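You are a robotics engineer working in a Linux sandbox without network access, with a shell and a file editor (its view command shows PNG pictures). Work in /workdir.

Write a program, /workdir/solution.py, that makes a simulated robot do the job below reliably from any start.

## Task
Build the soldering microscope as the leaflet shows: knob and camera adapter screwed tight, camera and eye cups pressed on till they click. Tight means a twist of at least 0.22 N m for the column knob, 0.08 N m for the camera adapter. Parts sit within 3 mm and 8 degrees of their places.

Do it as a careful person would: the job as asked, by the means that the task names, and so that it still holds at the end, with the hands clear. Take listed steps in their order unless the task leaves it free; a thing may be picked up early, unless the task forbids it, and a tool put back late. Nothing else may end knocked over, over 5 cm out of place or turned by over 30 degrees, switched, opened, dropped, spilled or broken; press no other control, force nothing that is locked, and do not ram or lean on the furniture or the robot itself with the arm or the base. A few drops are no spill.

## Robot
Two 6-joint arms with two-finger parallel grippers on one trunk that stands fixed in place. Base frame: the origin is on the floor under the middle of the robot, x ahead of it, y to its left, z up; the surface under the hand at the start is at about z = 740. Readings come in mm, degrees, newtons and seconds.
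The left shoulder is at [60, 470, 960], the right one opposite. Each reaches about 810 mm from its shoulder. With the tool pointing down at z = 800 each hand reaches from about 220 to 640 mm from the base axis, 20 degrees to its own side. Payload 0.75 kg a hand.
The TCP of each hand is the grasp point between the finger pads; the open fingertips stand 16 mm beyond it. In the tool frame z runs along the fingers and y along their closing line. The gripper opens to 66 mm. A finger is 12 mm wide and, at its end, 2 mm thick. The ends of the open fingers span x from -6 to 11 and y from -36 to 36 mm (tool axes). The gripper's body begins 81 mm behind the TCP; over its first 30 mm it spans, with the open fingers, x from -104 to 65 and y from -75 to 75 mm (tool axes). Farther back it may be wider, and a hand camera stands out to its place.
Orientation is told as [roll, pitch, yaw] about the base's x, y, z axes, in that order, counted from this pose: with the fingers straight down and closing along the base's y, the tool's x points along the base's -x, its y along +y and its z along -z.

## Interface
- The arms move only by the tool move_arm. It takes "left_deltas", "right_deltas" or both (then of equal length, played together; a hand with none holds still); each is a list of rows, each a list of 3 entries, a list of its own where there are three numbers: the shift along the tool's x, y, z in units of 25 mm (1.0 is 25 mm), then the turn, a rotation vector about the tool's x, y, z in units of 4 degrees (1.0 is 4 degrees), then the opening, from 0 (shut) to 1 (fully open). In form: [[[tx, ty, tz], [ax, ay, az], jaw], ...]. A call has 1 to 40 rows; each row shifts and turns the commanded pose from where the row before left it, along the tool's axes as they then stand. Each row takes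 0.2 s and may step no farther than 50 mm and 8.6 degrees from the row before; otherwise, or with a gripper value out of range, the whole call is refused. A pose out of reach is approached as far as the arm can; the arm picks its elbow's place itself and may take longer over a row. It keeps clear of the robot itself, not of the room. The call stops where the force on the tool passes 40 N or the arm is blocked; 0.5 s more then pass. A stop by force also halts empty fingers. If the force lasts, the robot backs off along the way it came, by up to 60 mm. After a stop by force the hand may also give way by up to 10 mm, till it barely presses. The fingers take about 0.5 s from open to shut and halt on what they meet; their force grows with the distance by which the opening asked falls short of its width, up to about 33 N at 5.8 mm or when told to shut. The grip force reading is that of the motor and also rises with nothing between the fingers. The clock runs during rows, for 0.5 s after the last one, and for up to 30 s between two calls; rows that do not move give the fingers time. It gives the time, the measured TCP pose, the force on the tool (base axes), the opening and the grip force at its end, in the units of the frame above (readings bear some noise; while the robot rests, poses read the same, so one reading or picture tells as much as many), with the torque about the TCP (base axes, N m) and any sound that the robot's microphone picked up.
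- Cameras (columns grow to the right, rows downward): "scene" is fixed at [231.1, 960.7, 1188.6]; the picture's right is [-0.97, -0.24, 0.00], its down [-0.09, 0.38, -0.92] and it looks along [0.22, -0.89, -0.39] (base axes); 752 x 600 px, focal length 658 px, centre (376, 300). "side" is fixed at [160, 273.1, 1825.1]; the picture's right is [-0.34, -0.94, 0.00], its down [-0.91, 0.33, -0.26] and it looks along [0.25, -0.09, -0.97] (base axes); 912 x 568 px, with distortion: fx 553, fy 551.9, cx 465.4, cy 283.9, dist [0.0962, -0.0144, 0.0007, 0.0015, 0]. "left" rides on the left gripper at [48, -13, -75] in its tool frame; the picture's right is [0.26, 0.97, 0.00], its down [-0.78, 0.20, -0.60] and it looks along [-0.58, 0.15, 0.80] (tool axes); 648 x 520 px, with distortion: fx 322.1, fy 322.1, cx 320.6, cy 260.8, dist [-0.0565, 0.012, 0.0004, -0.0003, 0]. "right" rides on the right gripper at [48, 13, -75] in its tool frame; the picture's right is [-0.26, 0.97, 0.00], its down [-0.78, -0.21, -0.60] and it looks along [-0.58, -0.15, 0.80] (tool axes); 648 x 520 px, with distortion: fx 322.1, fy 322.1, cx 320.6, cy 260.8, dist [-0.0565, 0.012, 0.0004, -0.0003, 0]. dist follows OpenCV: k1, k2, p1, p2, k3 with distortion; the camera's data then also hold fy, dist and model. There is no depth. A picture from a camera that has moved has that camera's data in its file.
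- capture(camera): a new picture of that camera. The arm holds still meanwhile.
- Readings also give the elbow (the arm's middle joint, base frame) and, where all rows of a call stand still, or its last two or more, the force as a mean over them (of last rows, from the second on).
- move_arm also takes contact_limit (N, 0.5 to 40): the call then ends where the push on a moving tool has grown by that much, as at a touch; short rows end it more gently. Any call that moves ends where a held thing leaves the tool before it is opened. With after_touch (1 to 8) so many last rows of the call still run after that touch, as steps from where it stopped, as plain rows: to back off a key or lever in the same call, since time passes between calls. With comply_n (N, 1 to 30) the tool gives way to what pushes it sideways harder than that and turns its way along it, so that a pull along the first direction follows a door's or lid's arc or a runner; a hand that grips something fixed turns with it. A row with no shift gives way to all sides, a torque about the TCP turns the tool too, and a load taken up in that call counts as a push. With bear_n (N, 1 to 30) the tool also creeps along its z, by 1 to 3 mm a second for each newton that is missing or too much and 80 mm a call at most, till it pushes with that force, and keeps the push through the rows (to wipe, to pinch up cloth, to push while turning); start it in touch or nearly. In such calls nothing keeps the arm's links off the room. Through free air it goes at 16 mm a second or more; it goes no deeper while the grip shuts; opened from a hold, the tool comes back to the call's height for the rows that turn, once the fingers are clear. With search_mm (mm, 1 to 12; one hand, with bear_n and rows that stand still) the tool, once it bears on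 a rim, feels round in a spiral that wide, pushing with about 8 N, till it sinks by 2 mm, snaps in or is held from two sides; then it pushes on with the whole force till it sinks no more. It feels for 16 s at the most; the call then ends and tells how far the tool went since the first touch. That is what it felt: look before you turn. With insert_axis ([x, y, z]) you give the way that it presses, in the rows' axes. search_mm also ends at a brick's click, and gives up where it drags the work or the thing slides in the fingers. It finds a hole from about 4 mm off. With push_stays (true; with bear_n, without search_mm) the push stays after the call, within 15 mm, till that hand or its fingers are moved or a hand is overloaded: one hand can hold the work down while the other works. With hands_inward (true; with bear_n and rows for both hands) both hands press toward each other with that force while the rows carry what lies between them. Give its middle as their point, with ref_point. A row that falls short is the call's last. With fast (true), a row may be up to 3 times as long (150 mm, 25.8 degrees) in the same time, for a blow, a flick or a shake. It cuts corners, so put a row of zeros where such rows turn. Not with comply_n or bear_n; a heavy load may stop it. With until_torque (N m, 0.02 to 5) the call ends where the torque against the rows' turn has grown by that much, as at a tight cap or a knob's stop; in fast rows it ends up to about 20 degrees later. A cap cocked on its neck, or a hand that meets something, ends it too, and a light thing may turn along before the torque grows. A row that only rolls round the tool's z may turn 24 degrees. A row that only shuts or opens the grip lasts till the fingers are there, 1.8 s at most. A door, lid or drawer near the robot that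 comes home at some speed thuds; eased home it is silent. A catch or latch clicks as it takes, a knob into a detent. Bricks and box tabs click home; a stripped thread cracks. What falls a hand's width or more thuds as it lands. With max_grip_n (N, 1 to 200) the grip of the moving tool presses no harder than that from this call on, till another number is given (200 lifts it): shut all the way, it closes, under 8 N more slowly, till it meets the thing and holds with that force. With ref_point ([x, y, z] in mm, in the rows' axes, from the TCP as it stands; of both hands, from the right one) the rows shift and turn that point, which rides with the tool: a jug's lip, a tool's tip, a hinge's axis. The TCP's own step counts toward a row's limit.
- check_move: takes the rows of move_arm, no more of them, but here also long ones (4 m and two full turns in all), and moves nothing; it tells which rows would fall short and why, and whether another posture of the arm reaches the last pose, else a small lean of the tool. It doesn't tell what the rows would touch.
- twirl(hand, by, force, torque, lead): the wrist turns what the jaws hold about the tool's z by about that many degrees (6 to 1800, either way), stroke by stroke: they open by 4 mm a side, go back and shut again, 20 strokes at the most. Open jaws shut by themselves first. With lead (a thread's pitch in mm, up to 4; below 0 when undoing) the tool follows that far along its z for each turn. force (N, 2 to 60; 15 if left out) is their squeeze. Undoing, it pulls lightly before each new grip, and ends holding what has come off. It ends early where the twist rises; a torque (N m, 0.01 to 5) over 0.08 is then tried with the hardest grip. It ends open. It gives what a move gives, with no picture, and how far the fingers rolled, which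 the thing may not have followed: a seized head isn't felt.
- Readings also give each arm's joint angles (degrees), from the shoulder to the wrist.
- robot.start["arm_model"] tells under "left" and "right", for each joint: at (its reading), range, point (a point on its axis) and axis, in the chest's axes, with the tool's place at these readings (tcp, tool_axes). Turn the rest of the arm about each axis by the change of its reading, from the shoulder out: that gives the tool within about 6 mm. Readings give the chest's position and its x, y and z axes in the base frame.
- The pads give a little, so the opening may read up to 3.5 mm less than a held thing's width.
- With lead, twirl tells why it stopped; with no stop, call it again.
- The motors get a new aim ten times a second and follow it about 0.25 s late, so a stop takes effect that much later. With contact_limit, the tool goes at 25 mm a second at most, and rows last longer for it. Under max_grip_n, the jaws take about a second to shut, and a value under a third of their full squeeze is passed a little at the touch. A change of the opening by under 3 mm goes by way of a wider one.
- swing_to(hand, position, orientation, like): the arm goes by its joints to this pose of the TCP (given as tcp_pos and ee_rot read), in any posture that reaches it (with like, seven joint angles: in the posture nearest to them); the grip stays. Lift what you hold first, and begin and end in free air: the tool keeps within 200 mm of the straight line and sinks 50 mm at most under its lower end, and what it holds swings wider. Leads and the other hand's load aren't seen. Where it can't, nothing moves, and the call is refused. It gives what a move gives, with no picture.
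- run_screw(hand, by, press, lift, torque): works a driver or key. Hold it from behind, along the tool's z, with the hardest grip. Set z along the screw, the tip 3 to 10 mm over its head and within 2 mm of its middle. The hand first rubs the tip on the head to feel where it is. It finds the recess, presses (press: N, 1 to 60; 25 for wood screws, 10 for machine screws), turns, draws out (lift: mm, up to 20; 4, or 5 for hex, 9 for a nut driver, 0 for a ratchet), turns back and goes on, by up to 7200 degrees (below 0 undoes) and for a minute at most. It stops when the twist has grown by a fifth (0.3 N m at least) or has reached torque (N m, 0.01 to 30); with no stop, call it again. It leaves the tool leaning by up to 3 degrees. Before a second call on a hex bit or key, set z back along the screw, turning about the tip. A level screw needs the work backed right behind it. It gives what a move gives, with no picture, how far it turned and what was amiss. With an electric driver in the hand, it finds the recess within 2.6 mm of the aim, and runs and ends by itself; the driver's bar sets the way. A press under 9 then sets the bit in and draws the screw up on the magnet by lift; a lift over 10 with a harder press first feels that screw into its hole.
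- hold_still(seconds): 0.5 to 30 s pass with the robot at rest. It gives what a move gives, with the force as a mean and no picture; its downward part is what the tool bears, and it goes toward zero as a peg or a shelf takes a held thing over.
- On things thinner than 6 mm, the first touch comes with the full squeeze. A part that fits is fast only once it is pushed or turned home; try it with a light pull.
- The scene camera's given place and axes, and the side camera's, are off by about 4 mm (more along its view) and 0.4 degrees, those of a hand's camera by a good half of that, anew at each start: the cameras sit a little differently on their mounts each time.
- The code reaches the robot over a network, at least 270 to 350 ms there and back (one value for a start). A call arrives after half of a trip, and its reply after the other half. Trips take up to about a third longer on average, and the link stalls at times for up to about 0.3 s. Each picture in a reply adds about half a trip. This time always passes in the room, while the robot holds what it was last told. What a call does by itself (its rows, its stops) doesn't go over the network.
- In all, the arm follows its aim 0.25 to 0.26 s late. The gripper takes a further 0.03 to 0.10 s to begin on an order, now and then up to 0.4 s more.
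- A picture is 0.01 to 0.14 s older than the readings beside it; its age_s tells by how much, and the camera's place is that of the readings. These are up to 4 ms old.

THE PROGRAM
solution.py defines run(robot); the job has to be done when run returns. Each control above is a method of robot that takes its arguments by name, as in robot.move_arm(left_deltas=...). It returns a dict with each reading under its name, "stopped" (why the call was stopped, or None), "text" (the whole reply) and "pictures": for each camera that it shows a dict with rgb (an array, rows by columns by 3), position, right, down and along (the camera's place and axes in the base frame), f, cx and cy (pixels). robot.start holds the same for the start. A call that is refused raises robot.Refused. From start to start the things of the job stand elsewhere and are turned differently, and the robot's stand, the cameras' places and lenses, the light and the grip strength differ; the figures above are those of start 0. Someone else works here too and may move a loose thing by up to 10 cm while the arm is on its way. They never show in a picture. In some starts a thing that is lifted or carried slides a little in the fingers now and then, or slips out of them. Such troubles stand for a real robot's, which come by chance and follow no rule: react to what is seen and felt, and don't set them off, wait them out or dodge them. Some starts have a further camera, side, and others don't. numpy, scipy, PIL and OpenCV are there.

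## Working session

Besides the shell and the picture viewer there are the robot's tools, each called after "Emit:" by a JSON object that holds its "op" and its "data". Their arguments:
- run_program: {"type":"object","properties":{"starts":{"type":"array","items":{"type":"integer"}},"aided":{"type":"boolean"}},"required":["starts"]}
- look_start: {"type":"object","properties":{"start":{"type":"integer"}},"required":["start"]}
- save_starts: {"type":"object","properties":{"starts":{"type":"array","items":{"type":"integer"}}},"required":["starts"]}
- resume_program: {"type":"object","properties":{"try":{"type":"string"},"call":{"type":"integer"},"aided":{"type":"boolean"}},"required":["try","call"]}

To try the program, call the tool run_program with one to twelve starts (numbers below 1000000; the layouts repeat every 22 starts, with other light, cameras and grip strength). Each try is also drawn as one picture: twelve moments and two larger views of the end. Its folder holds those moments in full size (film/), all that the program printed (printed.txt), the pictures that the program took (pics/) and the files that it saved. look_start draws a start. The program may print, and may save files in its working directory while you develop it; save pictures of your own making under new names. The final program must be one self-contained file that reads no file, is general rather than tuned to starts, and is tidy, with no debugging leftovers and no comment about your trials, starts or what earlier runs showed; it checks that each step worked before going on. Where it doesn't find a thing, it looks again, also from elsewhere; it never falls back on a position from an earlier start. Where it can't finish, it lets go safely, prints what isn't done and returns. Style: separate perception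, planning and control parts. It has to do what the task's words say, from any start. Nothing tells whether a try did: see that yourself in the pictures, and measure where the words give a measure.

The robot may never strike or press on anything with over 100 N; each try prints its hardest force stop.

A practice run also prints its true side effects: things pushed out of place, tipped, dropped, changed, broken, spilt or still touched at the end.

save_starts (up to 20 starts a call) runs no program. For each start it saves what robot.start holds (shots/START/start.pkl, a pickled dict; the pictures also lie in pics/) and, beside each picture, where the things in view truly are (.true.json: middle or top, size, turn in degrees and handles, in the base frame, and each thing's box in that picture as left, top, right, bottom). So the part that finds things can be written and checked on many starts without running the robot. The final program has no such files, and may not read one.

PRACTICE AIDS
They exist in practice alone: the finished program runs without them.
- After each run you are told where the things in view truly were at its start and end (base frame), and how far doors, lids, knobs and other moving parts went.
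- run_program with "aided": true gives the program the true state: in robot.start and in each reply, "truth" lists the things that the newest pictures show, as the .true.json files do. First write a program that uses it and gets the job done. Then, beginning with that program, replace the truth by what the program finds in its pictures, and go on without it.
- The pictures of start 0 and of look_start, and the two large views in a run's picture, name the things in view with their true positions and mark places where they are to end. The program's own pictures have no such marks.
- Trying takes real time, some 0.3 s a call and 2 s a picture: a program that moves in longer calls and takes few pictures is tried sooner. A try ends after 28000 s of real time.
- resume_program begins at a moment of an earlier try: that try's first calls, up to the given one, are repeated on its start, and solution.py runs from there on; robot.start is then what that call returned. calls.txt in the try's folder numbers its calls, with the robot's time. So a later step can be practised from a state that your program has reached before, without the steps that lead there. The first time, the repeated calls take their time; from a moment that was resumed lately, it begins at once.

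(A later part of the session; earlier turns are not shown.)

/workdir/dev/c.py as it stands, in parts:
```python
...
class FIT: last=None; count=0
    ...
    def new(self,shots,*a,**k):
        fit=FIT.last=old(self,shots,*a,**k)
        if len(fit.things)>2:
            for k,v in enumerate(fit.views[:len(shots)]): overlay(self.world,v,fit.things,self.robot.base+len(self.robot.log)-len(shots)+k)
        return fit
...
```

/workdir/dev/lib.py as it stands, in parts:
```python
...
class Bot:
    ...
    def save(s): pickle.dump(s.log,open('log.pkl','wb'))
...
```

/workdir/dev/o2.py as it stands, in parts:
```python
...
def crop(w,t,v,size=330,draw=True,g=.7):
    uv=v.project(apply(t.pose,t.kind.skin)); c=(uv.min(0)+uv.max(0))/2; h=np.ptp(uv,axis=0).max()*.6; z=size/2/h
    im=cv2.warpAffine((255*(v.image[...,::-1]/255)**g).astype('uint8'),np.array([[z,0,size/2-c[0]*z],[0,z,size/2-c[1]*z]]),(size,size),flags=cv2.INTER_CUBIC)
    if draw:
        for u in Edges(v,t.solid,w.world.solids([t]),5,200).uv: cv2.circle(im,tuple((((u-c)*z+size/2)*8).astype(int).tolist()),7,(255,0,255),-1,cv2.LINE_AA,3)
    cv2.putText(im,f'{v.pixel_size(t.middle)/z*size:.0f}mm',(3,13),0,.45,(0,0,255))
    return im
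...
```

```bash
cd /workdir && cat runs/034_start158/printed.txt | head -30; grep -n -i "thud\|heard\|left the\|slip" runs/034_start158/calls.txt | cut -c1-220 | head -30; head -3 runs/034_start158/calls.txt | cut -c1-300; sed -n 1,184p src/h_scene.py
```

```text
Trying again: the stage plate slipped from the fingers.
Trying again: the stage plate slipped from the fingers.
Trying again: the stage clip is not where it was.
Trying again: the focus arm is not where it was.
Trying again: no eyepiece has been found.
Trying again: no eyepiece has been found.
Trying again: no eyepiece has been found.
Trying again: no eyepiece has been found.
Trying again: no eyepiece has been found.
Trying again: no eyepiece has been found.
Trying again: no eyepiece has been found.
Trying again: no eyepiece has been found.
Trying again: no eyepiece has been found.
Trying again: no eyepiece has been found.
Giving up: the eyepiece could not be fitted.
Not fitted: eyepiece, eye cup, eye cup.
1 6.0 s move_arm
2 8.8 s move_arm
3 9.1 s capture
# ======================================================================================
# Control: taking the arms round the room, and looking
# ======================================================================================


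def nearest_hand(point):
    return min(HANDS, key=lambda hand: norm(point - shoulder(hand)))


class Workshop:
    """The two arms and what they know of the table."""

    def __init__(self, robot):
        self.robot, self.world = robot, World()
        self.arms = {hand: Arm(robot, hand) for hand in HANDS}
        for hand, arm in self.arms.items():
            arm.partner = self.arms[OTHER[hand]]

    def space(self, arm, alone=False):
        """The room as an arm meets it now, or would without the other."""
        load = None if arm.held is None else apply(arm.hold.place, arm.held.kind.skin)
        field = self.world.field([arm.held], [] if alone else [arm.partner.solid])
        return Space(arm.calibration, field, max(arm.opening, arm.jaw * FULL_OPENING), load)

    def try_to_go(self, arm, postures, space=None):
        """Takes an arm to the first of some joint postures to which it has a free route; tells whether it had."""
        space = space or self.space(arm)
        routes = (space.route(arm.q, q) for q in itertools.islice((q for q in postures if q is not None), 4))
        route = next(filter(None, routes), None)
        if route is not None:
            arm.travel(*route)
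            if arm.stopped:
                raise Setback(f"the {arm.hand} arm was stopped on its way: {arm.stopped}")
        return route is not None

    def go(self, arm, tools):
        """Takes the tool to the first of some poses that leaves it room, or else to the roomiest."""
        space = self.space(arm)
        postures = [q for q in map(arm.calibration.joints, tools) if q is not None]
        if not self.try_to_go(arm, sorted(postures, key=lambda q: -min(space.gap(q), 17.0)), space):
            raise Setback(f"the {arm.hand} arm finds no free way")

    def face(self, arm, point, distances, direction, near=None, unhidden=True):
        """Points a hand's camera at a point; tells whether that could be done."""
        space = self.space(arm)
        obstacles = Solid.union([self.world.obstacles([arm.held, arm.partner.held]), arm.partner.solid]) if unhidden else None
        return self.try_to_go(arm, space.lookouts(point, distances, direction, arm.q if near is None else near, obstacles), space)

    def park(self, arm):
        """Takes an arm out of the way, if it has a free route."""
        return np.abs(arm.q - PARKED).max() < 6 or self.try_to_go(arm, [PARKED])

    def take_arm(self, hand):
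        """The arm of that side, with the other one out of its way."""
        arm = self.arms[hand]
        if not (self.park(arm.partner) or (self.park(arm) and self.park(arm.partner))):
            raise Setback(f"the {arm.partner.hand} arm finds no way out")
        return arm

    def shot(self, arm):
        """A picture from a hand's camera, with what both arms hide in it."""
        view, other = arm.picture(), arm.partner
        camera = inverse(arm.tool @ arm.calibration.mount)
        view.blockers = finger_blockers(camera @ arm.tool, arm.opening) + finger_blockers(camera @ other.tool, other.opening)
        view.blockers += other.solid.subset(np.s_[2:]).placed(camera).bounding_planes()
        return arm, view, arm.q

    def look(self, arm, things=(), helper=None, earlier=(), shaken=False):
        """Takes pictures, and fits the hands' cameras, what the first holds, the assembly and the given things to them."""
        seated = sorted(self.world.seated(), key=lambda t: t.solid.distance(arm.tool[None, :3, 3], 999)[0])
        shots = [self.shot(a) for a in (arm, helper) if a is not None]
        near = [thing for top in [*things, *seated[:4]] for thing in top.stack if thing is not self.world.stand]
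        return self.interpret(shots, list(dict.fromkeys(near)), earlier, shaken)

    def interpret(self, shots, things=(), earlier=(), shaken=False):
        """Fits cameras and things to new shots and earlier views, and learns from that where the arms truly are."""
        world, (holder, first, posture), marks = self.world, shots[0], [self.world.mat, self.world.stand, *things]
        world.steady(shaken)
        changes = [arm.calibration.place(view, q) for arm, view, q in shots]
        views, hold = [view for _, view, _ in shots] + list(earlier), holder.hold
        before = {mover: mover.pose for mover in [world.stand, *world.seated(), *things, *views]}

        def run_fit():
            for mover, where in before.items():
                mover.pose = where
            if hold is not None:
                hold.ready(first.pose @ inverse(holder.calibration.mount))
            return Fit(views, marks + [holder.held] * (hold is not None), world, holder.held).run()

        fit = run_fit()
        for thing in world.seated():
            if has_swung(thing, fit):
                before.update({rider: rider.pose for rider in world.seated() if thing in rider.stack})
                world.steady(shaken)
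                fit = run_fit()
        if hold is not None:
            if hold.has_slipped(fit, holder.calibration.mount):
                fit = run_fit()
            hold.take_in(fit, holder.calibration.mount)
        placed = False
        for (arm, view, _), change in reversed(list(zip(shots, changes))):
            found, expected = fit.tally(marks, [view])
            placed = found > max(25, 0.5 * expected) or (placed and fit.support(holder.held, views[1:]) > 0.5)
            if placed:
                arm.calibration.learn(change, twist_between(before[view], view.pose), view.cov, fit.cov_of(view))
                view.cov = fit.cov_of(view)
            else:
                view.pose = before[view]
        keep_what_shows(fit, [thing for thing in (world.stand, *world.parts) if thing in before], before)
        if hold is not None:
            holder.held.pose = holder.calibration.tool(posture) @ hold.place
        return fit

    def watch(self, holder, point):
        """Brings the other hand's camera to where it sees a point from aside of the holder's line of sight."""
        helper, across = holder.partner, unit(holder.tool[:3, 1] * [1, 1, 0])
        natural = unit((point - shoulder(helper.hand)) * [1, 1, 0])
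        direction = unit(across * np.sign(across @ natural) + natural) - 0.4 * UP
        return helper if self.face(helper, point, (150, 190, 250, 320), direction) else None

    def locate_stand(self):
        """Finds the mat with the stand on it; its pose then anchors everything else."""
        pictures = {name: picture for name, picture in self.robot.start["pictures"].items() if name not in HANDS}
        for _ in range(3):
            views = [View(picture) for picture in pictures.values()]
            where = find_mat(views)
            if where is not None:
                both = Thing(MAT_WITH_STAND, where, spread((8, 8, 0), (0, 0, 1.5)))
                Fit(views, [both], self.world).run()
                self.world.mat.pose = self.world.stand.pose = both.pose
                return
            pictures = {name: self.robot.capture(camera=name)["pictures"][name] for name in pictures}
        raise Setback("the mat is not in sight")

    def sweep(self, arm, spots, turn=0.0):
        """Shots from above of some points of the bench, each from its distance and from a side of its own."""
        shots = []
        for index, (point, distance) in enumerate(spots):
            direction = unit(point - shoulder(arm.hand)) * [0.5, 0.5, 0] + rot_z(140 * index + turn) @ [0.25, 0, -1]
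            if self.face(arm, point, (distance, distance + 70), direction, unhidden=False):
                shots.append(self.shot(arm))
        return shots

    def survey(self, turn=0.0):
        """Looks over the whole table with both hands; returns the views."""
        views = []
        for hand in HANDS:
            arm, side = self.take_arm(hand), SIDE[hand]
            spots = [((0, 40 * side), 360), ((-50, 0), 330)]
            for row, y in enumerate((80, 200, 320, 450)):
                spots += [((x, y * side), 265 + x / 8) for x in (-140, 20, 180)[::1 - 2 * (row % 2)]]
            shots = self.sweep(arm, [(apply(self.world.mat.pose, (*spot, 15)), distance) for spot, distance in spots], turn)
            if not arm.calibration.is_mounted:
                arm.calibration.mount = fit_mount(hand, [(view, arm.opening) for _, view, _ in shots[::3]])
                arm.calibration.is_mounted = True
                for _, view, _ in shots:
                    view.blockers = finger_blockers(inverse(arm.calibration.mount), arm.opening)
            views += [self.interpret([shot]).views[0] for shot in shots]
        return views

    def take_stock(self):
        """Finds all that is on the table, with the arms kept well above it meanwhile."""
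        world = self.world
        self.locate_stand()
        behind = apply(world.stand.pose, (COLUMN_X + 90, 0, 0))[0]
        world.clutter = [Solid.of(box((190, 1300), (-1200, 1200), (TABLE_Z, TABLE_Z + 85), WOOD)
                                  + box((behind, 1300), (-1200, 1200), (TABLE_Z, TABLE_Z + 280), WOOD))]
        world.map_fixtures()
        views = self.survey()
        world.clutter = []
        finder = Finder(views, world)
        finder.find_leaflet()
        finder.find_cloths()
        for thing, guess in finder.find(world.parts).items():
            if guess.lift:
                world.clutter.append(Solid.of(tube(16, -guess.lift, -0.5, WOOD, at=thing.pose[:3, 3])))
        world.map_fixtures()

    def face_assembly(self, arm):
        """Points a hand's camera at the assembly from its side of the front; tells whether that could be done."""
        arm.jaw, point = 1.0, apply(self.world.stand.pose, (30, 0, 150))
        return self.face(arm, point, (290, 340, 400), (0.8, -0.45 * SIDE[arm.hand], -0.4), unhidden=False)

    def review(self):
```

```bash
cd /workdir && cat > /tmp/end034.txt <<'E'
154 503,39,767,90 526,5,775,-90 526,72,775,-89 503,104,800,-90 503,-28,800,89 541,38,871,-90 503,39,874,-133 601,38,894,119 545,38,927,-90 602,38,951,93 504,38,930,-166 497,38,993,-90 471,71,1021,-153 471,5,1021,91 601,38,965,-174 516,38,1012,175
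156 504,-60,767,-90 527,-26,775,-90 526,-95,775,-90 504,5,800,-90 503,-126,800,91 541,-61,871,-90 504,-61,874,-33 601,-61,894,137 545,-60,927,-90 602,-61,951,162 504,-61,930,-95 496,-61,993,-90 470,-28,1020,-49 471,-94,1020,-45 601,-60,965,-180 516,-61,1012,-77
157 555,-110,767,90 578,-76,775,-91 578,-144,775,-90 555,-44,800,-90 555,-176,800,90 592,-110,871,-90 555,-110,874,29 653,-110,894,-123 596,-110,927,-91 653,-110,951,132 555,-109,930,165 548,-109,993,-89 522,-76,1020,99 523,-142,1020,57 653,-110,965,104 568,-109,1012,-113
161 456,40,767,90 478,7,775,-90 479,74,775,-90 456,106,800,-90 456,-26,800,91 493,40,871,-90 455,40,874,144 553,41,894,-159 496,40,927,-90 554,40,951,39 456,40,930,-96 449,40,993,-90 423,73,1020,127 423,7,1020,136 553,41,965,-175 468,40,1012,-29
166 403,-10,767,-90 426,24,775,-90 426,-44,775,-88 404,56,800,-90 403,-76,800,89 441,-10,871,-91 403,-9,874,165 501,-11,894,44 444,-10,927,-91 502,-11,951,-149 404,-10,930,13 396,-10,993,-91 370,-42,1020,83 371,24,1020,39 501,-10,965,159 416,-10,1012,-58
168 504,40,767,-90 527,6,775,-90 527,74,775,-90 504,-26,800,90 504,106,800,-90 542,41,871,-91 503,43,874,-153 602,40,894,-40 545,41,927,-91 602,40,951,-175 504,41,930,-135 497,41,993,-89 471,73,1020,-131 472,8,1020,-17 602,40,965,173 517,42,1012,-36
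170 555,41,767,90 578,74,775,-90 578,6,775,-90 555,106,800,-90 554,-25,800,91 593,41,871,-91 555,42,874,-112 653,40,894,-161 596,42,927,-92 653,40,951,-160 555,43,930,-64 548,43,993,-89 522,76,1020,125 523,10,1021,-22 653,40,965,-47 568,43,1012,-99
171 503,-61,767,-90 526,-94,775,-90 527,-27,775,-90 503,6,800,-90 503,-127,800,92 541,-61,871,-90 503,-61,874,-49 601,-60,894,64 544,-60,927,-90 602,-61,951,26 504,-60,930,-92 496,-60,993,-89 470,-27,1020,-123 471,-93,1020,33 601,-60,965,47 516,-59,1012,-60
173 454,-111,767,-90 477,-77,775,-91 477,-145,775,-91 454,-45,800,-94 454,-176,800,91 492,-112,871,-89 454,-112,874,165 552,-111,894,-174 495,-112,927,-89 553,-111,951,137 455,-112,930,-97 448,-112,993,-91 421,-145,1020,-135 422,-79,1020,122 552,-111,965,-47 467,-112,1012,-141
175 554,-109,767,90 577,-144,775,-90 577,-76,775,-89 554,-44,800,-91 554,-175,800,89 592,-110,871,-90 554,-111,874,-123 652,-110,894,-66 595,-109,927,-91 652,-110,951,127 555,-109,930,77 548,-109,993,-89 521,-76,1020,120 522,-142,1020,117 652,-110,965,-90 567,-108,1012,-56
E
cat dev/endm.py | head -30; python3 dev/endm.py /tmp/end034.txt
python3 - <<'E'
from PIL import Image, ImageDraw
import glob
S=[154,156,157,161,166,168,170,171,173,175]
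W=Image.new('RGB',(5*380,2*420))
for i,s in enumerate(S):
    f=sorted(glob.glob(f'/workdir/runs/034_start{s}/film/*'))
    if i==0: print(f)
E
cat dev/cl.py | head -40; cat dev/sheet.py
```

```text
import sys,numpy as np
names='plate clip clip lamp lamp ring lens sleeve focus washer zoom head eye eye knob adapter'.split()
N=dict(plate=(0,0,767),clip=(23.1,34,775),lamp=(0.2,65.8,800),ring=(37.9,0,871),lens=(0,0,874),sleeve=(98,0,894),focus=(41,0,927),washer=(98,0,951),zoom=(0,0,930),head=(-7.2,0,993),eye=(-33.0,33,1020.3),knob=(98,0,965),adapter=(12,0,1012))
for l in open(sys.argv[1]):
    s,*r=l.split(); P=np.array([x.split(',') for x in r],float); y0=P[0,1]
    Q=np.array([np.array(N[n])*[1,np.sign(p[1]-y0) or 1,1] for n,p in zip(names,P)])
    k=[0,1,2,3,4,7,14]; a,b=Q[k,:2]-Q[k,:2].mean(0),P[k,:2]-P[k,:2].mean(0)
    t=np.arctan2((a[:,0]*b[:,1]-a[:,1]*b[:,0]).sum(),(a*b).sum()); R=np.array([[np.cos(t),-np.sin(t)],[np.sin(t),np.cos(t)]])
    D=np.c_[(P[:,:2]-P[k,:2].mean(0))@R-(Q[:,:2]-Q[k,:2].mean(0)),P[:,2]-Q[:,2]]; d=np.linalg.norm(D,axis=1)
    print(s,'stand %.1f'%np.degrees(t),'worst %.1f %-7s'%(d.max(),names[d.argmax()]),' '.join('%s(%.1f %.1f)'%(names[i],*D[i,:2]) for i in (6,8,10,11,12,13,15)),'yaw r/f/h',P[[5,8,11],3]+90)
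154 stand -0.1 worst 1.4 eye     lens(0.1 0.6) focus(1.1 -0.3) zoom(1.1 -0.4) head(1.3 -0.4) eye(1.0 -0.4) eye(1.2 -0.4) adapter(1.1 -0.3) yaw r/f/h [0. 0. 0.]
156 stand -0.3 worst 1.3 eye     lens(0.7 -0.7) focus(0.7 0.5) zoom(0.7 -0.7) head(-0.1 -0.8) eye(-0.5 -0.9) eye(0.8 -0.9) adapter(0.7 -0.7) yaw r/f/h [0. 0. 0.]
157 stand 0.0 worst 1.5 eye     lens(0.1 0.0) focus(0.1 0.0) zoom(0.1 1.0) head(0.3 1.0) eye(0.1 1.0) eye(1.1 1.0) adapter(1.1 1.0) yaw r/f/h [ 0. -1.  1.]
161 stand 0.2 worst 0.9 clip    lens(-0.5 -0.3) focus(-0.5 -0.4) zoom(0.5 -0.3) head(0.7 -0.3) eye(0.6 -0.2) eye(0.4 -0.2) adapter(0.5 -0.3) yaw r/f/h [0. 0. 0.]
166 stand -0.3 worst 1.1 eye     lens(-0.1 0.9) focus(-0.1 0.2) zoom(0.9 -0.0) head(0.1 -0.1) eye(0.1 0.8) eye(0.8 0.8) adapter(0.9 0.0) yaw r/f/h [-1. -1. -1.]
168 stand 0.0 worst 3.1 lens    lens(-0.9 3.0) focus(0.1 1.0) zoom(0.1 1.0) head(0.3 1.0) eye(0.1 0.0) eye(1.1 1.0) adapter(1.1 2.0) yaw r/f/h [-1. -1.  1.]
170 stand -0.3 worst 2.9 adapter lens(0.2 1.5) focus(0.2 1.8) zoom(0.2 2.5) head(0.4 2.5) eye(0.0 2.3) eye(1.4 2.3) adapter(1.2 2.6) yaw r/f/h [-1. -2.  1.]
171 stand 0.1 worst 1.8 adapter lens(-0.1 -0.5) focus(-0.1 0.4) zoom(0.9 0.5) head(0.1 0.5) eye(0.0 0.6) eye(0.9 0.6) adapter(0.9 1.5) yaw r/f/h [0. 0. 1.]
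173 stand -0.1 worst 1.8 head    lens(0.1 -1.2) focus(0.1 -1.1) zoom(1.1 -1.2) head(1.3 -1.2) eye(0.1 -1.2) eye(1.0 -1.2) adapter(1.1 -1.2) yaw r/f/h [ 1.  1. -1.]
175 stand -0.2 worst 2.0 adapter lens(0.1 -1.4) focus(0.1 0.7) zoom(1.1 0.6) head(1.3 0.6) eye(-0.0 0.5) eye(1.2 0.5) adapter(1.1 1.6) yaw r/f/h [ 0. -1.  1.]
['/workdir/runs/034_start154/film/00_0s.png', '/workdir/runs/034_start154/film/01_57s.png', '/workdir/runs/034_start154/film/02_118s.png', '/workdir/runs/034_start154/film/03_232s.png', '/workdir/runs/034_start154/film/04_371s.png', '/workdir/runs/034_start154/film/05_587s.png', '/workdir/runs/034_start154/film/06_909s.png', '/workdir/runs/034_start154/film/07_1120s.png', '/workdir/runs/034_start154/film/08_1386s.png', '/workdir/runs/034_start154/film/09_1712s.png', '/workdir/runs/034_start154/film/10_2116s.png', '/workdir/runs/034_start154/film/11_2528s.png']
from c import *
def load(run,lo,hi):
    """world, calibrations and placed views {call: view} of a clean run"""
    d='/workdir/runs/'+run; os.makedirs('/tmp/ya',exist_ok=True); os.chdir('/tmp/ya')
    calls=[int(l.split()[0]) for l in open(d+'/calls.txt') if 'capture' in l]
    fs=sorted(glob.glob(d+'/pics/*.png'),key=lambda p:int(p.split('/')[-1].split('_')[0])); fs=[f for f in fs if not f.split('/')[-1].startswith('000_')]
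    pl=[t for t in truth(int(run.split('start')[1])) if 'washer' in t['name']][0]['centre']
    w=World(); w.mat.pose=w.stand.pose=pose((pl[0]+132,pl[1]+261.5,TABLE_Z)); cal={h:Calibration(h) for h in HANDS}; V={}
    for n,f in zip(calls,fs):
        h=f.split('_')[-1][:-4]
        if h not in HANDS or (n>62 and not lo<=n<=hi): continue
        v=View({**json.load(open(f[:-3]+'json')),'rgb':cv2.imread(f)[...,::-1]}); v.T=v.pose@inverse(nominal_mount(h))
        q=joints_for(h,v.T)
        if np.isnan(q).any(): continue
        v.blockers=finger_blockers(inverse(nominal_mount(h)),45); v.hand=h
        ch=cal[h].place(v,q); b=v.pose; prior=v.cov; marks=[w.mat,w.stand]; w.stand.cov=None
        fit=Fit([v],marks,w).run(); a,e=fit.tally(marks); V[n]=v
        if a<max(30,0.25*e): v.pose=b; continue
        cal[h].learn(ch,twist_between(b,v.pose),prior,fit.cov_of(v)); v.cov=fit.cov_of(v)*4
    return w,cal,V
def part(w,k,i=0): return [t for t in w.parts if t.kind is k][i]
import sys,glob,cv2,numpy as np
# sheet.py RUN out call call ... : montage of the pictures of these calls (or a-b ranges)
d='/workdir/runs/'+sys.argv[1]
calls=[int(l.split()[0]) for l in open(d+'/calls.txt') if 'capture' in l]
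fs=sorted(glob.glob(d+'/pics/*.png'),key=lambda p:int(p.split('/')[-1].split('_')[0])); fs=[f for f in fs if not f.split('/')[-1].startswith('000_')]
want=[]
for a in sys.argv[3:]:
    lo,hi=(list(map(int,a.split('-')))*2)[:2]; want+=[(n,f) for n,f in zip(calls,fs) if lo<=n<=hi]
ims=[]
for n,f in want[:16]:
    im=cv2.resize(cv2.imread(f),(486,390)); cv2.putText(im,f'{n}{f.split("_")[-1][0]}',(6,26),0,0.9,(0,0,255),2); ims.append(im)
while len(ims)%4: ims.append(ims[0]*0)
cv2.imwrite(sys.argv[2],np.vstack([np.hstack(ims[i:i+4]) for i in range(0,len(ims),4)]))
```

```bash
cd /workdir && grep -n "class Finder" -A150 src/d_detect.py; ls runs/034_start163/pics | grep png | sort -n | tr '\n' ' '
```

```text
248:class Finder:
249-    """Finds things on the bench in a set of views: the guess that explains most is taken first."""
250-
251-    CELL, LEVELS, LEAST_SHARE, LEAST_SCORE = 5.0, 17, 0.15, 100.0
252-
253-    def __init__(self, views, world, without=()):
254-        self.world, self.mat = world, world.mat.pose
255-        self.evidence = [Evidence(view, world, without) for view in views]
256-        self.xs, self.ys = np.arange(BENCH_X[0] - 70, 420, self.CELL), np.arange(-BENCH_Y - 70, BENCH_Y + 70, self.CELL)
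257-
258-    def near(self, place, radius):
259-        """The views that show something round a place of the bench from close enough."""
260-        ring = apply(self.mat, np.array([(*place, ground_height(*place) + 15)]) + radius * corners((-1, 0, 1), (-1, 0, 1), (0,)))
261-        shown = [(sight.weight(ring[4]), sight) for sight in self.evidence if (sight.cells_at(ring) >= 0).any()]
262-        shown.sort(key=lambda entry: -entry[0])
263-        return [sight for weight, sight in shown[:12] if weight > 0.15 * shown[0][0]]
264-
265-    def best_views(self, thing, count):
266-        points = apply(thing.pose, thing.kind.skin[::7])
267-        sights = sorted(self.evidence, key=lambda sight: -(sight.cells_at(points) >= 0).mean() ** 2 * sight.weight(thing.middle))
268-        return [sight.view for sight in sights[:count]]
269-
270-    def volume(self, levels, columns=None):
271-        """Summed votes, in tenths, for each paint in the cells over the bench: (x, y, level, paint)."""
272-        x, y = np.meshgrid(self.xs, self.ys, indexing="ij")
273-        columns = np.ones(x.shape, bool) if columns is None else columns
274-        floor = np.stack([x, y, ground_height(x, y)], -1)[columns]
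275-        points = apply(self.mat, floor[:, None] + np.outer(np.arange(levels) + 0.5, UP * self.CELL)).astype(np.float32)
276-        summed = np.zeros(points.shape[:2] + (len(PAINTS),), np.float32)
277-        for sight in self.evidence:
278-            weight = sight.weight(points[:, 0]).astype(np.float32) / 100
279-            shown = np.nonzero((sight.cells_at(points[:, [0, -1]]) >= 0).any(1) & (weight > 0.002))[0]
280-            votes = sight.votes.reshape(len(PAINTS), -1).T.copy()
281-            summed[shown] += votes.take(sight.cells_at(points[shown]), 0) * weight[shown, None, None]
282-        votes = np.full(x.shape + summed.shape[1:], -15, np.int8)
283-        votes[columns] = np.clip(summed * 10, -15, 127)
284-        return votes
285-
286-    def accept(self, solid, patterned=False):
287-        for sight in self.evidence:
288-            sight.explain(solid, patterned)
289-
290-    def find_leaflet(self):
291-        guess, fits = Guess(Looks(LEAFLET, np.eye(3), 300), (380, 0, 0, 0)), []
292-        for wander in ((130, 420, 45, 0), (40, 40, 30, 0)):
293-            guess.refine(self.evidence, self.mat, wander, 120, 5)
294-        if guess.share > self.LEAST_SHARE:
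295-            for change in ((0, 0, 0, 0), (-15, 0, 8, 0), (-15, 0, -8, 0)):
296-                leaflet = Thing(LEAFLET, Guess(guess.looks, guess.state + change).pose_in(self.mat), spread((12, 12, 0), (0, 0, 4)))
297-                fit = Fit(self.best_views(leaflet, 8), [leaflet], self.world).run(rough=False)
298-                fits.append((fit.support(leaflet), len(fits), leaflet.pose))
299-            self.world.leaflet.pose = max(fits)[2]
300-            self.accept(self.world.leaflet.solid, True)
301-
302-    def find_cloths(self):
303-        """Wide yellow or purple patches become clutter."""
304-        votes = self.volume(3)[:, :, 2]
305-        for paint in (YELLOWISH, PURPLISH):
306-            patches = cv2.morphologyEx((votes[..., paint] > 0).astype(np.uint8), cv2.MORPH_CLOSE, np.ones((3, 3)))
307-            count, labels, stats, _ = cv2.connectedComponentsWithStats(cv2.morphologyEx(patches, cv2.MORPH_OPEN, np.ones((3, 3))))
308-            for label in range(1, count):
309-                if stats[label, cv2.CC_STAT_AREA] * self.CELL ** 2 > 5000:
310-                    rows, columns = np.nonzero(labels == label)
311-                    strips = [(self.xs[rows[rows // 3 == k]], self.ys[columns[rows // 3 == k]]) for k in np.unique(rows // 3)]
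312-                    boxes = [box((x.min() - 3, x.max() + 3), (y.min() - 3, y.max() + 3), (0, 20), YELLOW) for x, y in strips]
313-                    self.world.clutter.append(Solid.of(sum(boxes, [])).placed(self.mat))
314-                    self.accept(self.world.clutter[-1])
315-
316-    def first_guesses(self, kinds):
317-        """Places where each kind, in each of its rests, roughly agrees with the votes over the bench."""
318-        x, y = np.meshgrid(self.xs, self.ys, indexing="ij")
319-        filled = (self.volume(3)[..., [*PAINTS[DARK:PURPLISH], ODD]].max((2, 3)) > 0).astype(np.uint8)
320-        votes = self.volume(self.LEVELS, cv2.dilate(filled, np.ones((7, 7))) > 0)
321-        seeds = (cv2.dilate(filled, np.ones((7, 7))) > 0) & (x > BENCH_X[0]) & (x < 350) & (np.abs(y) < BENCH_Y)
322-        strides = np.array(votes.strides) // votes.itemsize
323-        origins, guesses = np.argwhere(seeds) @ strides[:2], []
324-        for looks in itertools.chain(*map(looks_of, kinds)):
325-            facing = looks.facing(np.array([(0, 0, 1), (0.6, 0, 0.8), (-0.3, 0.52, 0.8), (-0.3, -0.52, 0.8)]))
326-            points, paints = np.hstack(looks.points[facing, :, ::6]).T, looks.paints[facing, ::6].ravel()
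327-            for lift in (0.0, WASHER_PROPS)[:1 + (looks.kind is WASHER)]:
328-                scores, yaws, by_yaw = np.full(x.shape, -1e9, np.float32), np.zeros(x.shape), []
329-                for yaw in range(0, 360 if looks.turns_matter else 1, 15):
330-                    cells = np.rint((points @ rot_z(yaw).T + (lift - looks.feet[0, 2]) * UP) / self.CELL - UP / 2).astype(int)
331-                    cells[:, 2] = np.clip(cells[:, 2], 0, self.LEVELS - 1)
332-                    found = votes.take((cells @ strides[:3] + paints)[:, None] + origins, mode="clip")
333-                    by_yaw.append(found.sum(0, dtype=np.int16) / (10 * len(found)))
334-                scores[seeds], yaws[seeds] = np.max(by_yaw, 0), 15 * np.argmax(by_yaw, 0)
335-                peaks = (scores > 0.0) & (scores >= cv2.dilate(scores, np.ones((7, 7))))
336-                guesses += [Guess(looks, (x[i, j], y[i, j], yaws[i, j], 0), (1.5 * scores[i, j] + 0.5) * looks.areas[facing].mean(), lift)
337-                            for i, j in np.argwhere(peaks)]
338-        return guesses
339-
340-    def rate(self, guess, age):
341-        sights, guess.age = self.near(guess.state[:2], 0.6 * guess.kind.radius), age
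342-        if guess.refined:
343-            guess.refine(sights, self.mat, (0, 0, 0, 0), 0, 1)
344-        else:
345-            guess.refine(sights, self.mat, (7, 7, 15, 25), 70)
346-
347-    def has_room(self, thing):
348-        return Solid.union(self.world.solids()).distance(apply(thing.pose, thing.kind.skin)).min() > -5
349-
350-    def fit(self, guess):
351-        """Fits a guess to the edges in the views that show it best."""
352-        thing = Thing(guess.kind, guess.pose_in(self.mat), spread((2, 2, 0.7), (3, 3, 5)))
353-        if is_level(thing, self.mat):
354-            thing.cov = spread((2, 2, 0.4), (0.5, 0.5, 5))
355-        found, expected = Fit(self.best_views(thing, 4), [thing], self.world).run(rough=False).tally([thing])
356-        guess.fitted, guess.support = thing.pose, self.has_room(thing) * found / max(expected, 120)
357-
358-    def fit_leaning(self, guess):
359-        """Fits a guess anew, as a thing that has come to rest on others."""
360-        thing, others, places = Thing(guess.kind, guess.pose_in(self.mat)), Solid.union(self.world.solids()), []
361-        for tilt in [0 * UP] + [rot_z(turn) @ (angle, 0, 0) for angle in (15, 32) for turn in range(0, 360, 45)]:
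362-            tilted = turned_about(thing.pose, thing.middle, rot_vec(tilt))
363-            skin = apply(tilted, guess.kind.skin[::3])
364-            places.append(shifted(tilted, UP * next((z for z in range(0, 60, 2) if others.distance(skin + z * UP).min() > -2), 60)))
365-        places.sort(key=lambda place: apply(place, guess.kind.centre)[2])
366-        support = best_place(thing, places[:7], spread(4.0, 7.0), self.best_views(thing, 4), self.world)
367-        guess.fitted, guess.support = thing.pose, support * self.has_room(thing)
368-
369-    def find(self, things, least_support=0.5):
370-        """Gives a pose to as many of the things as can be found; returns for each of those its guess."""
371-        missing, found, doubtful = list(things), {}, []
372-        guesses = self.first_guesses(dict.fromkeys(thing.kind for thing in things))
373-
374-        def take(guess):
375-            thing = next(thing for thing in missing if thing.kind is guess.kind)
376-            thing.pose, found[thing] = guess.fitted, guess
377-            missing.remove(thing)
378-            self.accept(thing.solid)
379-            kinds, covered = {thing.kind for thing in missing}, apply(inverse(self.mat) @ thing.pose, thing.kind.skin)
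380-            for rest in (guesses, doubtful):
381-                rest[:] = [g for g in rest if g.kind in kinds and norm(g.state[:2] - guess.state[:2]) > 12
382-                           and np.abs(covered[:, :2] - g.state[:2]).sum(1).min() > 7]
383-
384-        while guesses:
385-            best = max(guesses, key=lambda guess: guess.worth)
386-            if best.age < len(found):
387-                self.rate(best, len(found))
388-            elif best.fitted is None:
389-                self.fit(best)
390-                if not best.is_rivalled and best.share > 0.5 and best.support < 0.65:
391-                    guesses += best.rivals()
392-            elif not best.is_rivalled and (best.support < 0.8 or not best.looks.is_upright):
393-                guesses += best.rivals()
394-            else:
395-                take(best)
396-            if best in guesses and (best.share < self.LEAST_SHARE or best.score < self.LEAST_SCORE or best.support < least_support):
397-                guesses.remove(best)
398-                doubtful += [best] * bool(best.share > 0.3 and best.score > 4 * self.LEAST_SCORE)
000_left.png 000_right.png 000_scene.png 000_side.png 004_left.png 007_left.png 009_left.png 012_left.png 015_left.png 017_left.png 020_left.png 023_left.png 025_left.png 028_left.png 030_left.png 033_left.png 035_left.png 038_left.png 043_right.png 045_right.png 048_right.png 050_right.png 053_right.png 056_right.png 058_right.png 061_right.png 063_right.png 066_right.png 068_right.png 071_right.png 073_right.png 076_right.png 080_left.png 084_left.png 089_left.png 091_left.png 096_left.png 097_right.png 099_left.png 100_right.png 104_left.png 105_right.png 107_left.png 108_right.png 113_left.png 114_right.png 118_left.png 122_left.png 126_left.png 129_left.png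 132_left.png 133_right.png 136_left.png 137_right.png 139_left.png 140_right.png 146_left.png 147_right.png 151_left.png 153_left.png 155_left.png 157_left.png 160_left.png 162_left.png 164_left.png 166_left.png 169_left.png 171_left.png 173_left.png 175_left.png 178_left.png 180_left.png 182_left.png 184_left.png 186_left.png 189_left.png 191_left.png 193_left.png 195_left.png 197_left.png 200_left.png 202_left.png 204_left.png 206_left.png 209_left.png 211_left.png 213_left.png 215_left.png 217_left.png 220_left.png 222_left.png 224_left.png 226_left.png 228_left.png 231_left.png 233_left.png 235_left.png 237_left.png 239_left.png 242_left.png 
```

```bash
cd /workdir && python3 dev/sheet.py 034_start163 /tmp/a.png 122-175 && python3 - <<'E'
from PIL import Image, ImageDraw
import glob
S=[154,156,157,161,166,168,170,171,173,175]
W=Image.new('RGB',(5*380,2*460))
for i,s in enumerate(S):
    im=Image.open(sorted(glob.glob(f'/workdir/runs/034_start{s}/film/*'))[-1]).convert('RGB')
    import numpy as np
    a=np.asarray(im).astype(int); m=(a[...,2]>a[...,0]+45)&(a[...,2]>a[...,1]+20)
    ys,xs=np.nonzero(m); top=np.percentile(ys,3); cx=np.median(xs[ys<top+20])
    k=im.size[0]/752
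    c=im.crop((cx-70*k,top-25*k,cx+100*k,top+180*k)).resize((380,460),Image.LANCZOS); ImageDraw.Draw(c).text((5,5),str(s),fill='red'); W.paste(c,(i%5*380,i//5*460))
W.save('/tmp/b.png')
import cv2
fs=sorted(glob.glob('/workdir/runs/034_start158/film/*')); print(fs)
ims=[cv2.imread(f) for f in fs]; h,w=ims[0].shape[:2]
ims=[cv2.resize(im[int(h*.25):int(h*.7),int(w*.45):int(w*.9)],(480,384)) for im in ims]
for im,f in zip(ims,fs): cv2.putText(im,f.split('_')[-1][:-4],(5,25),0,0.9,(0,0,255),2)
cv2.imwrite('/tmp/c.png',np.vstack([np.hstack(ims[i:i+4]) for i in (0,4,8)]))
E
sed -n 398,430p src/d_detect.py; grep -n "BENCH_X\b.*=\|BENCH_Y.*=" src/*.py | head
```

```text
['/workdir/runs/034_start158/film/00_0s.png', '/workdir/runs/034_start158/film/01_95s.png', '/workdir/runs/034_start158/film/02_191s.png', '/workdir/runs/034_start158/film/03_409s.png', '/workdir/runs/034_start158/film/04_784s.png', '/workdir/runs/034_start158/film/05_1086s.png', '/workdir/runs/034_start158/film/06_1490s.png', '/workdir/runs/034_start158/film/07_1837s.png', '/workdir/runs/034_start158/film/08_2511s.png', '/workdir/runs/034_start158/film/09_3425s.png', '/workdir/runs/034_start158/film/10_3798s.png', '/workdir/runs/034_start158/film/11_4233s.png']
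                doubtful += [best] * bool(best.share > 0.3 and best.score > 4 * self.LEAST_SCORE)
        for best in sorted(doubtful, key=lambda guess: -guess.score)[:4]:
            if best in doubtful:
                self.fit_leaning(best)
                if best.support > least_support + 0.05:
                    take(best)
        return found
src/b_models.py:10:BENCH_X, BENCH_Y, BASE_X, BASE_Y = (-208.0, 590.0), 595.0, (-87.5, 131.3), 84.3
src/f_grasps.py:249:        x, y = np.meshgrid(np.arange(BENCH_X[0] + 6, 200, self.CELL), np.arange(-BENCH_Y + 25, BENCH_Y - 25, self.CELL), indexing="ij")
```

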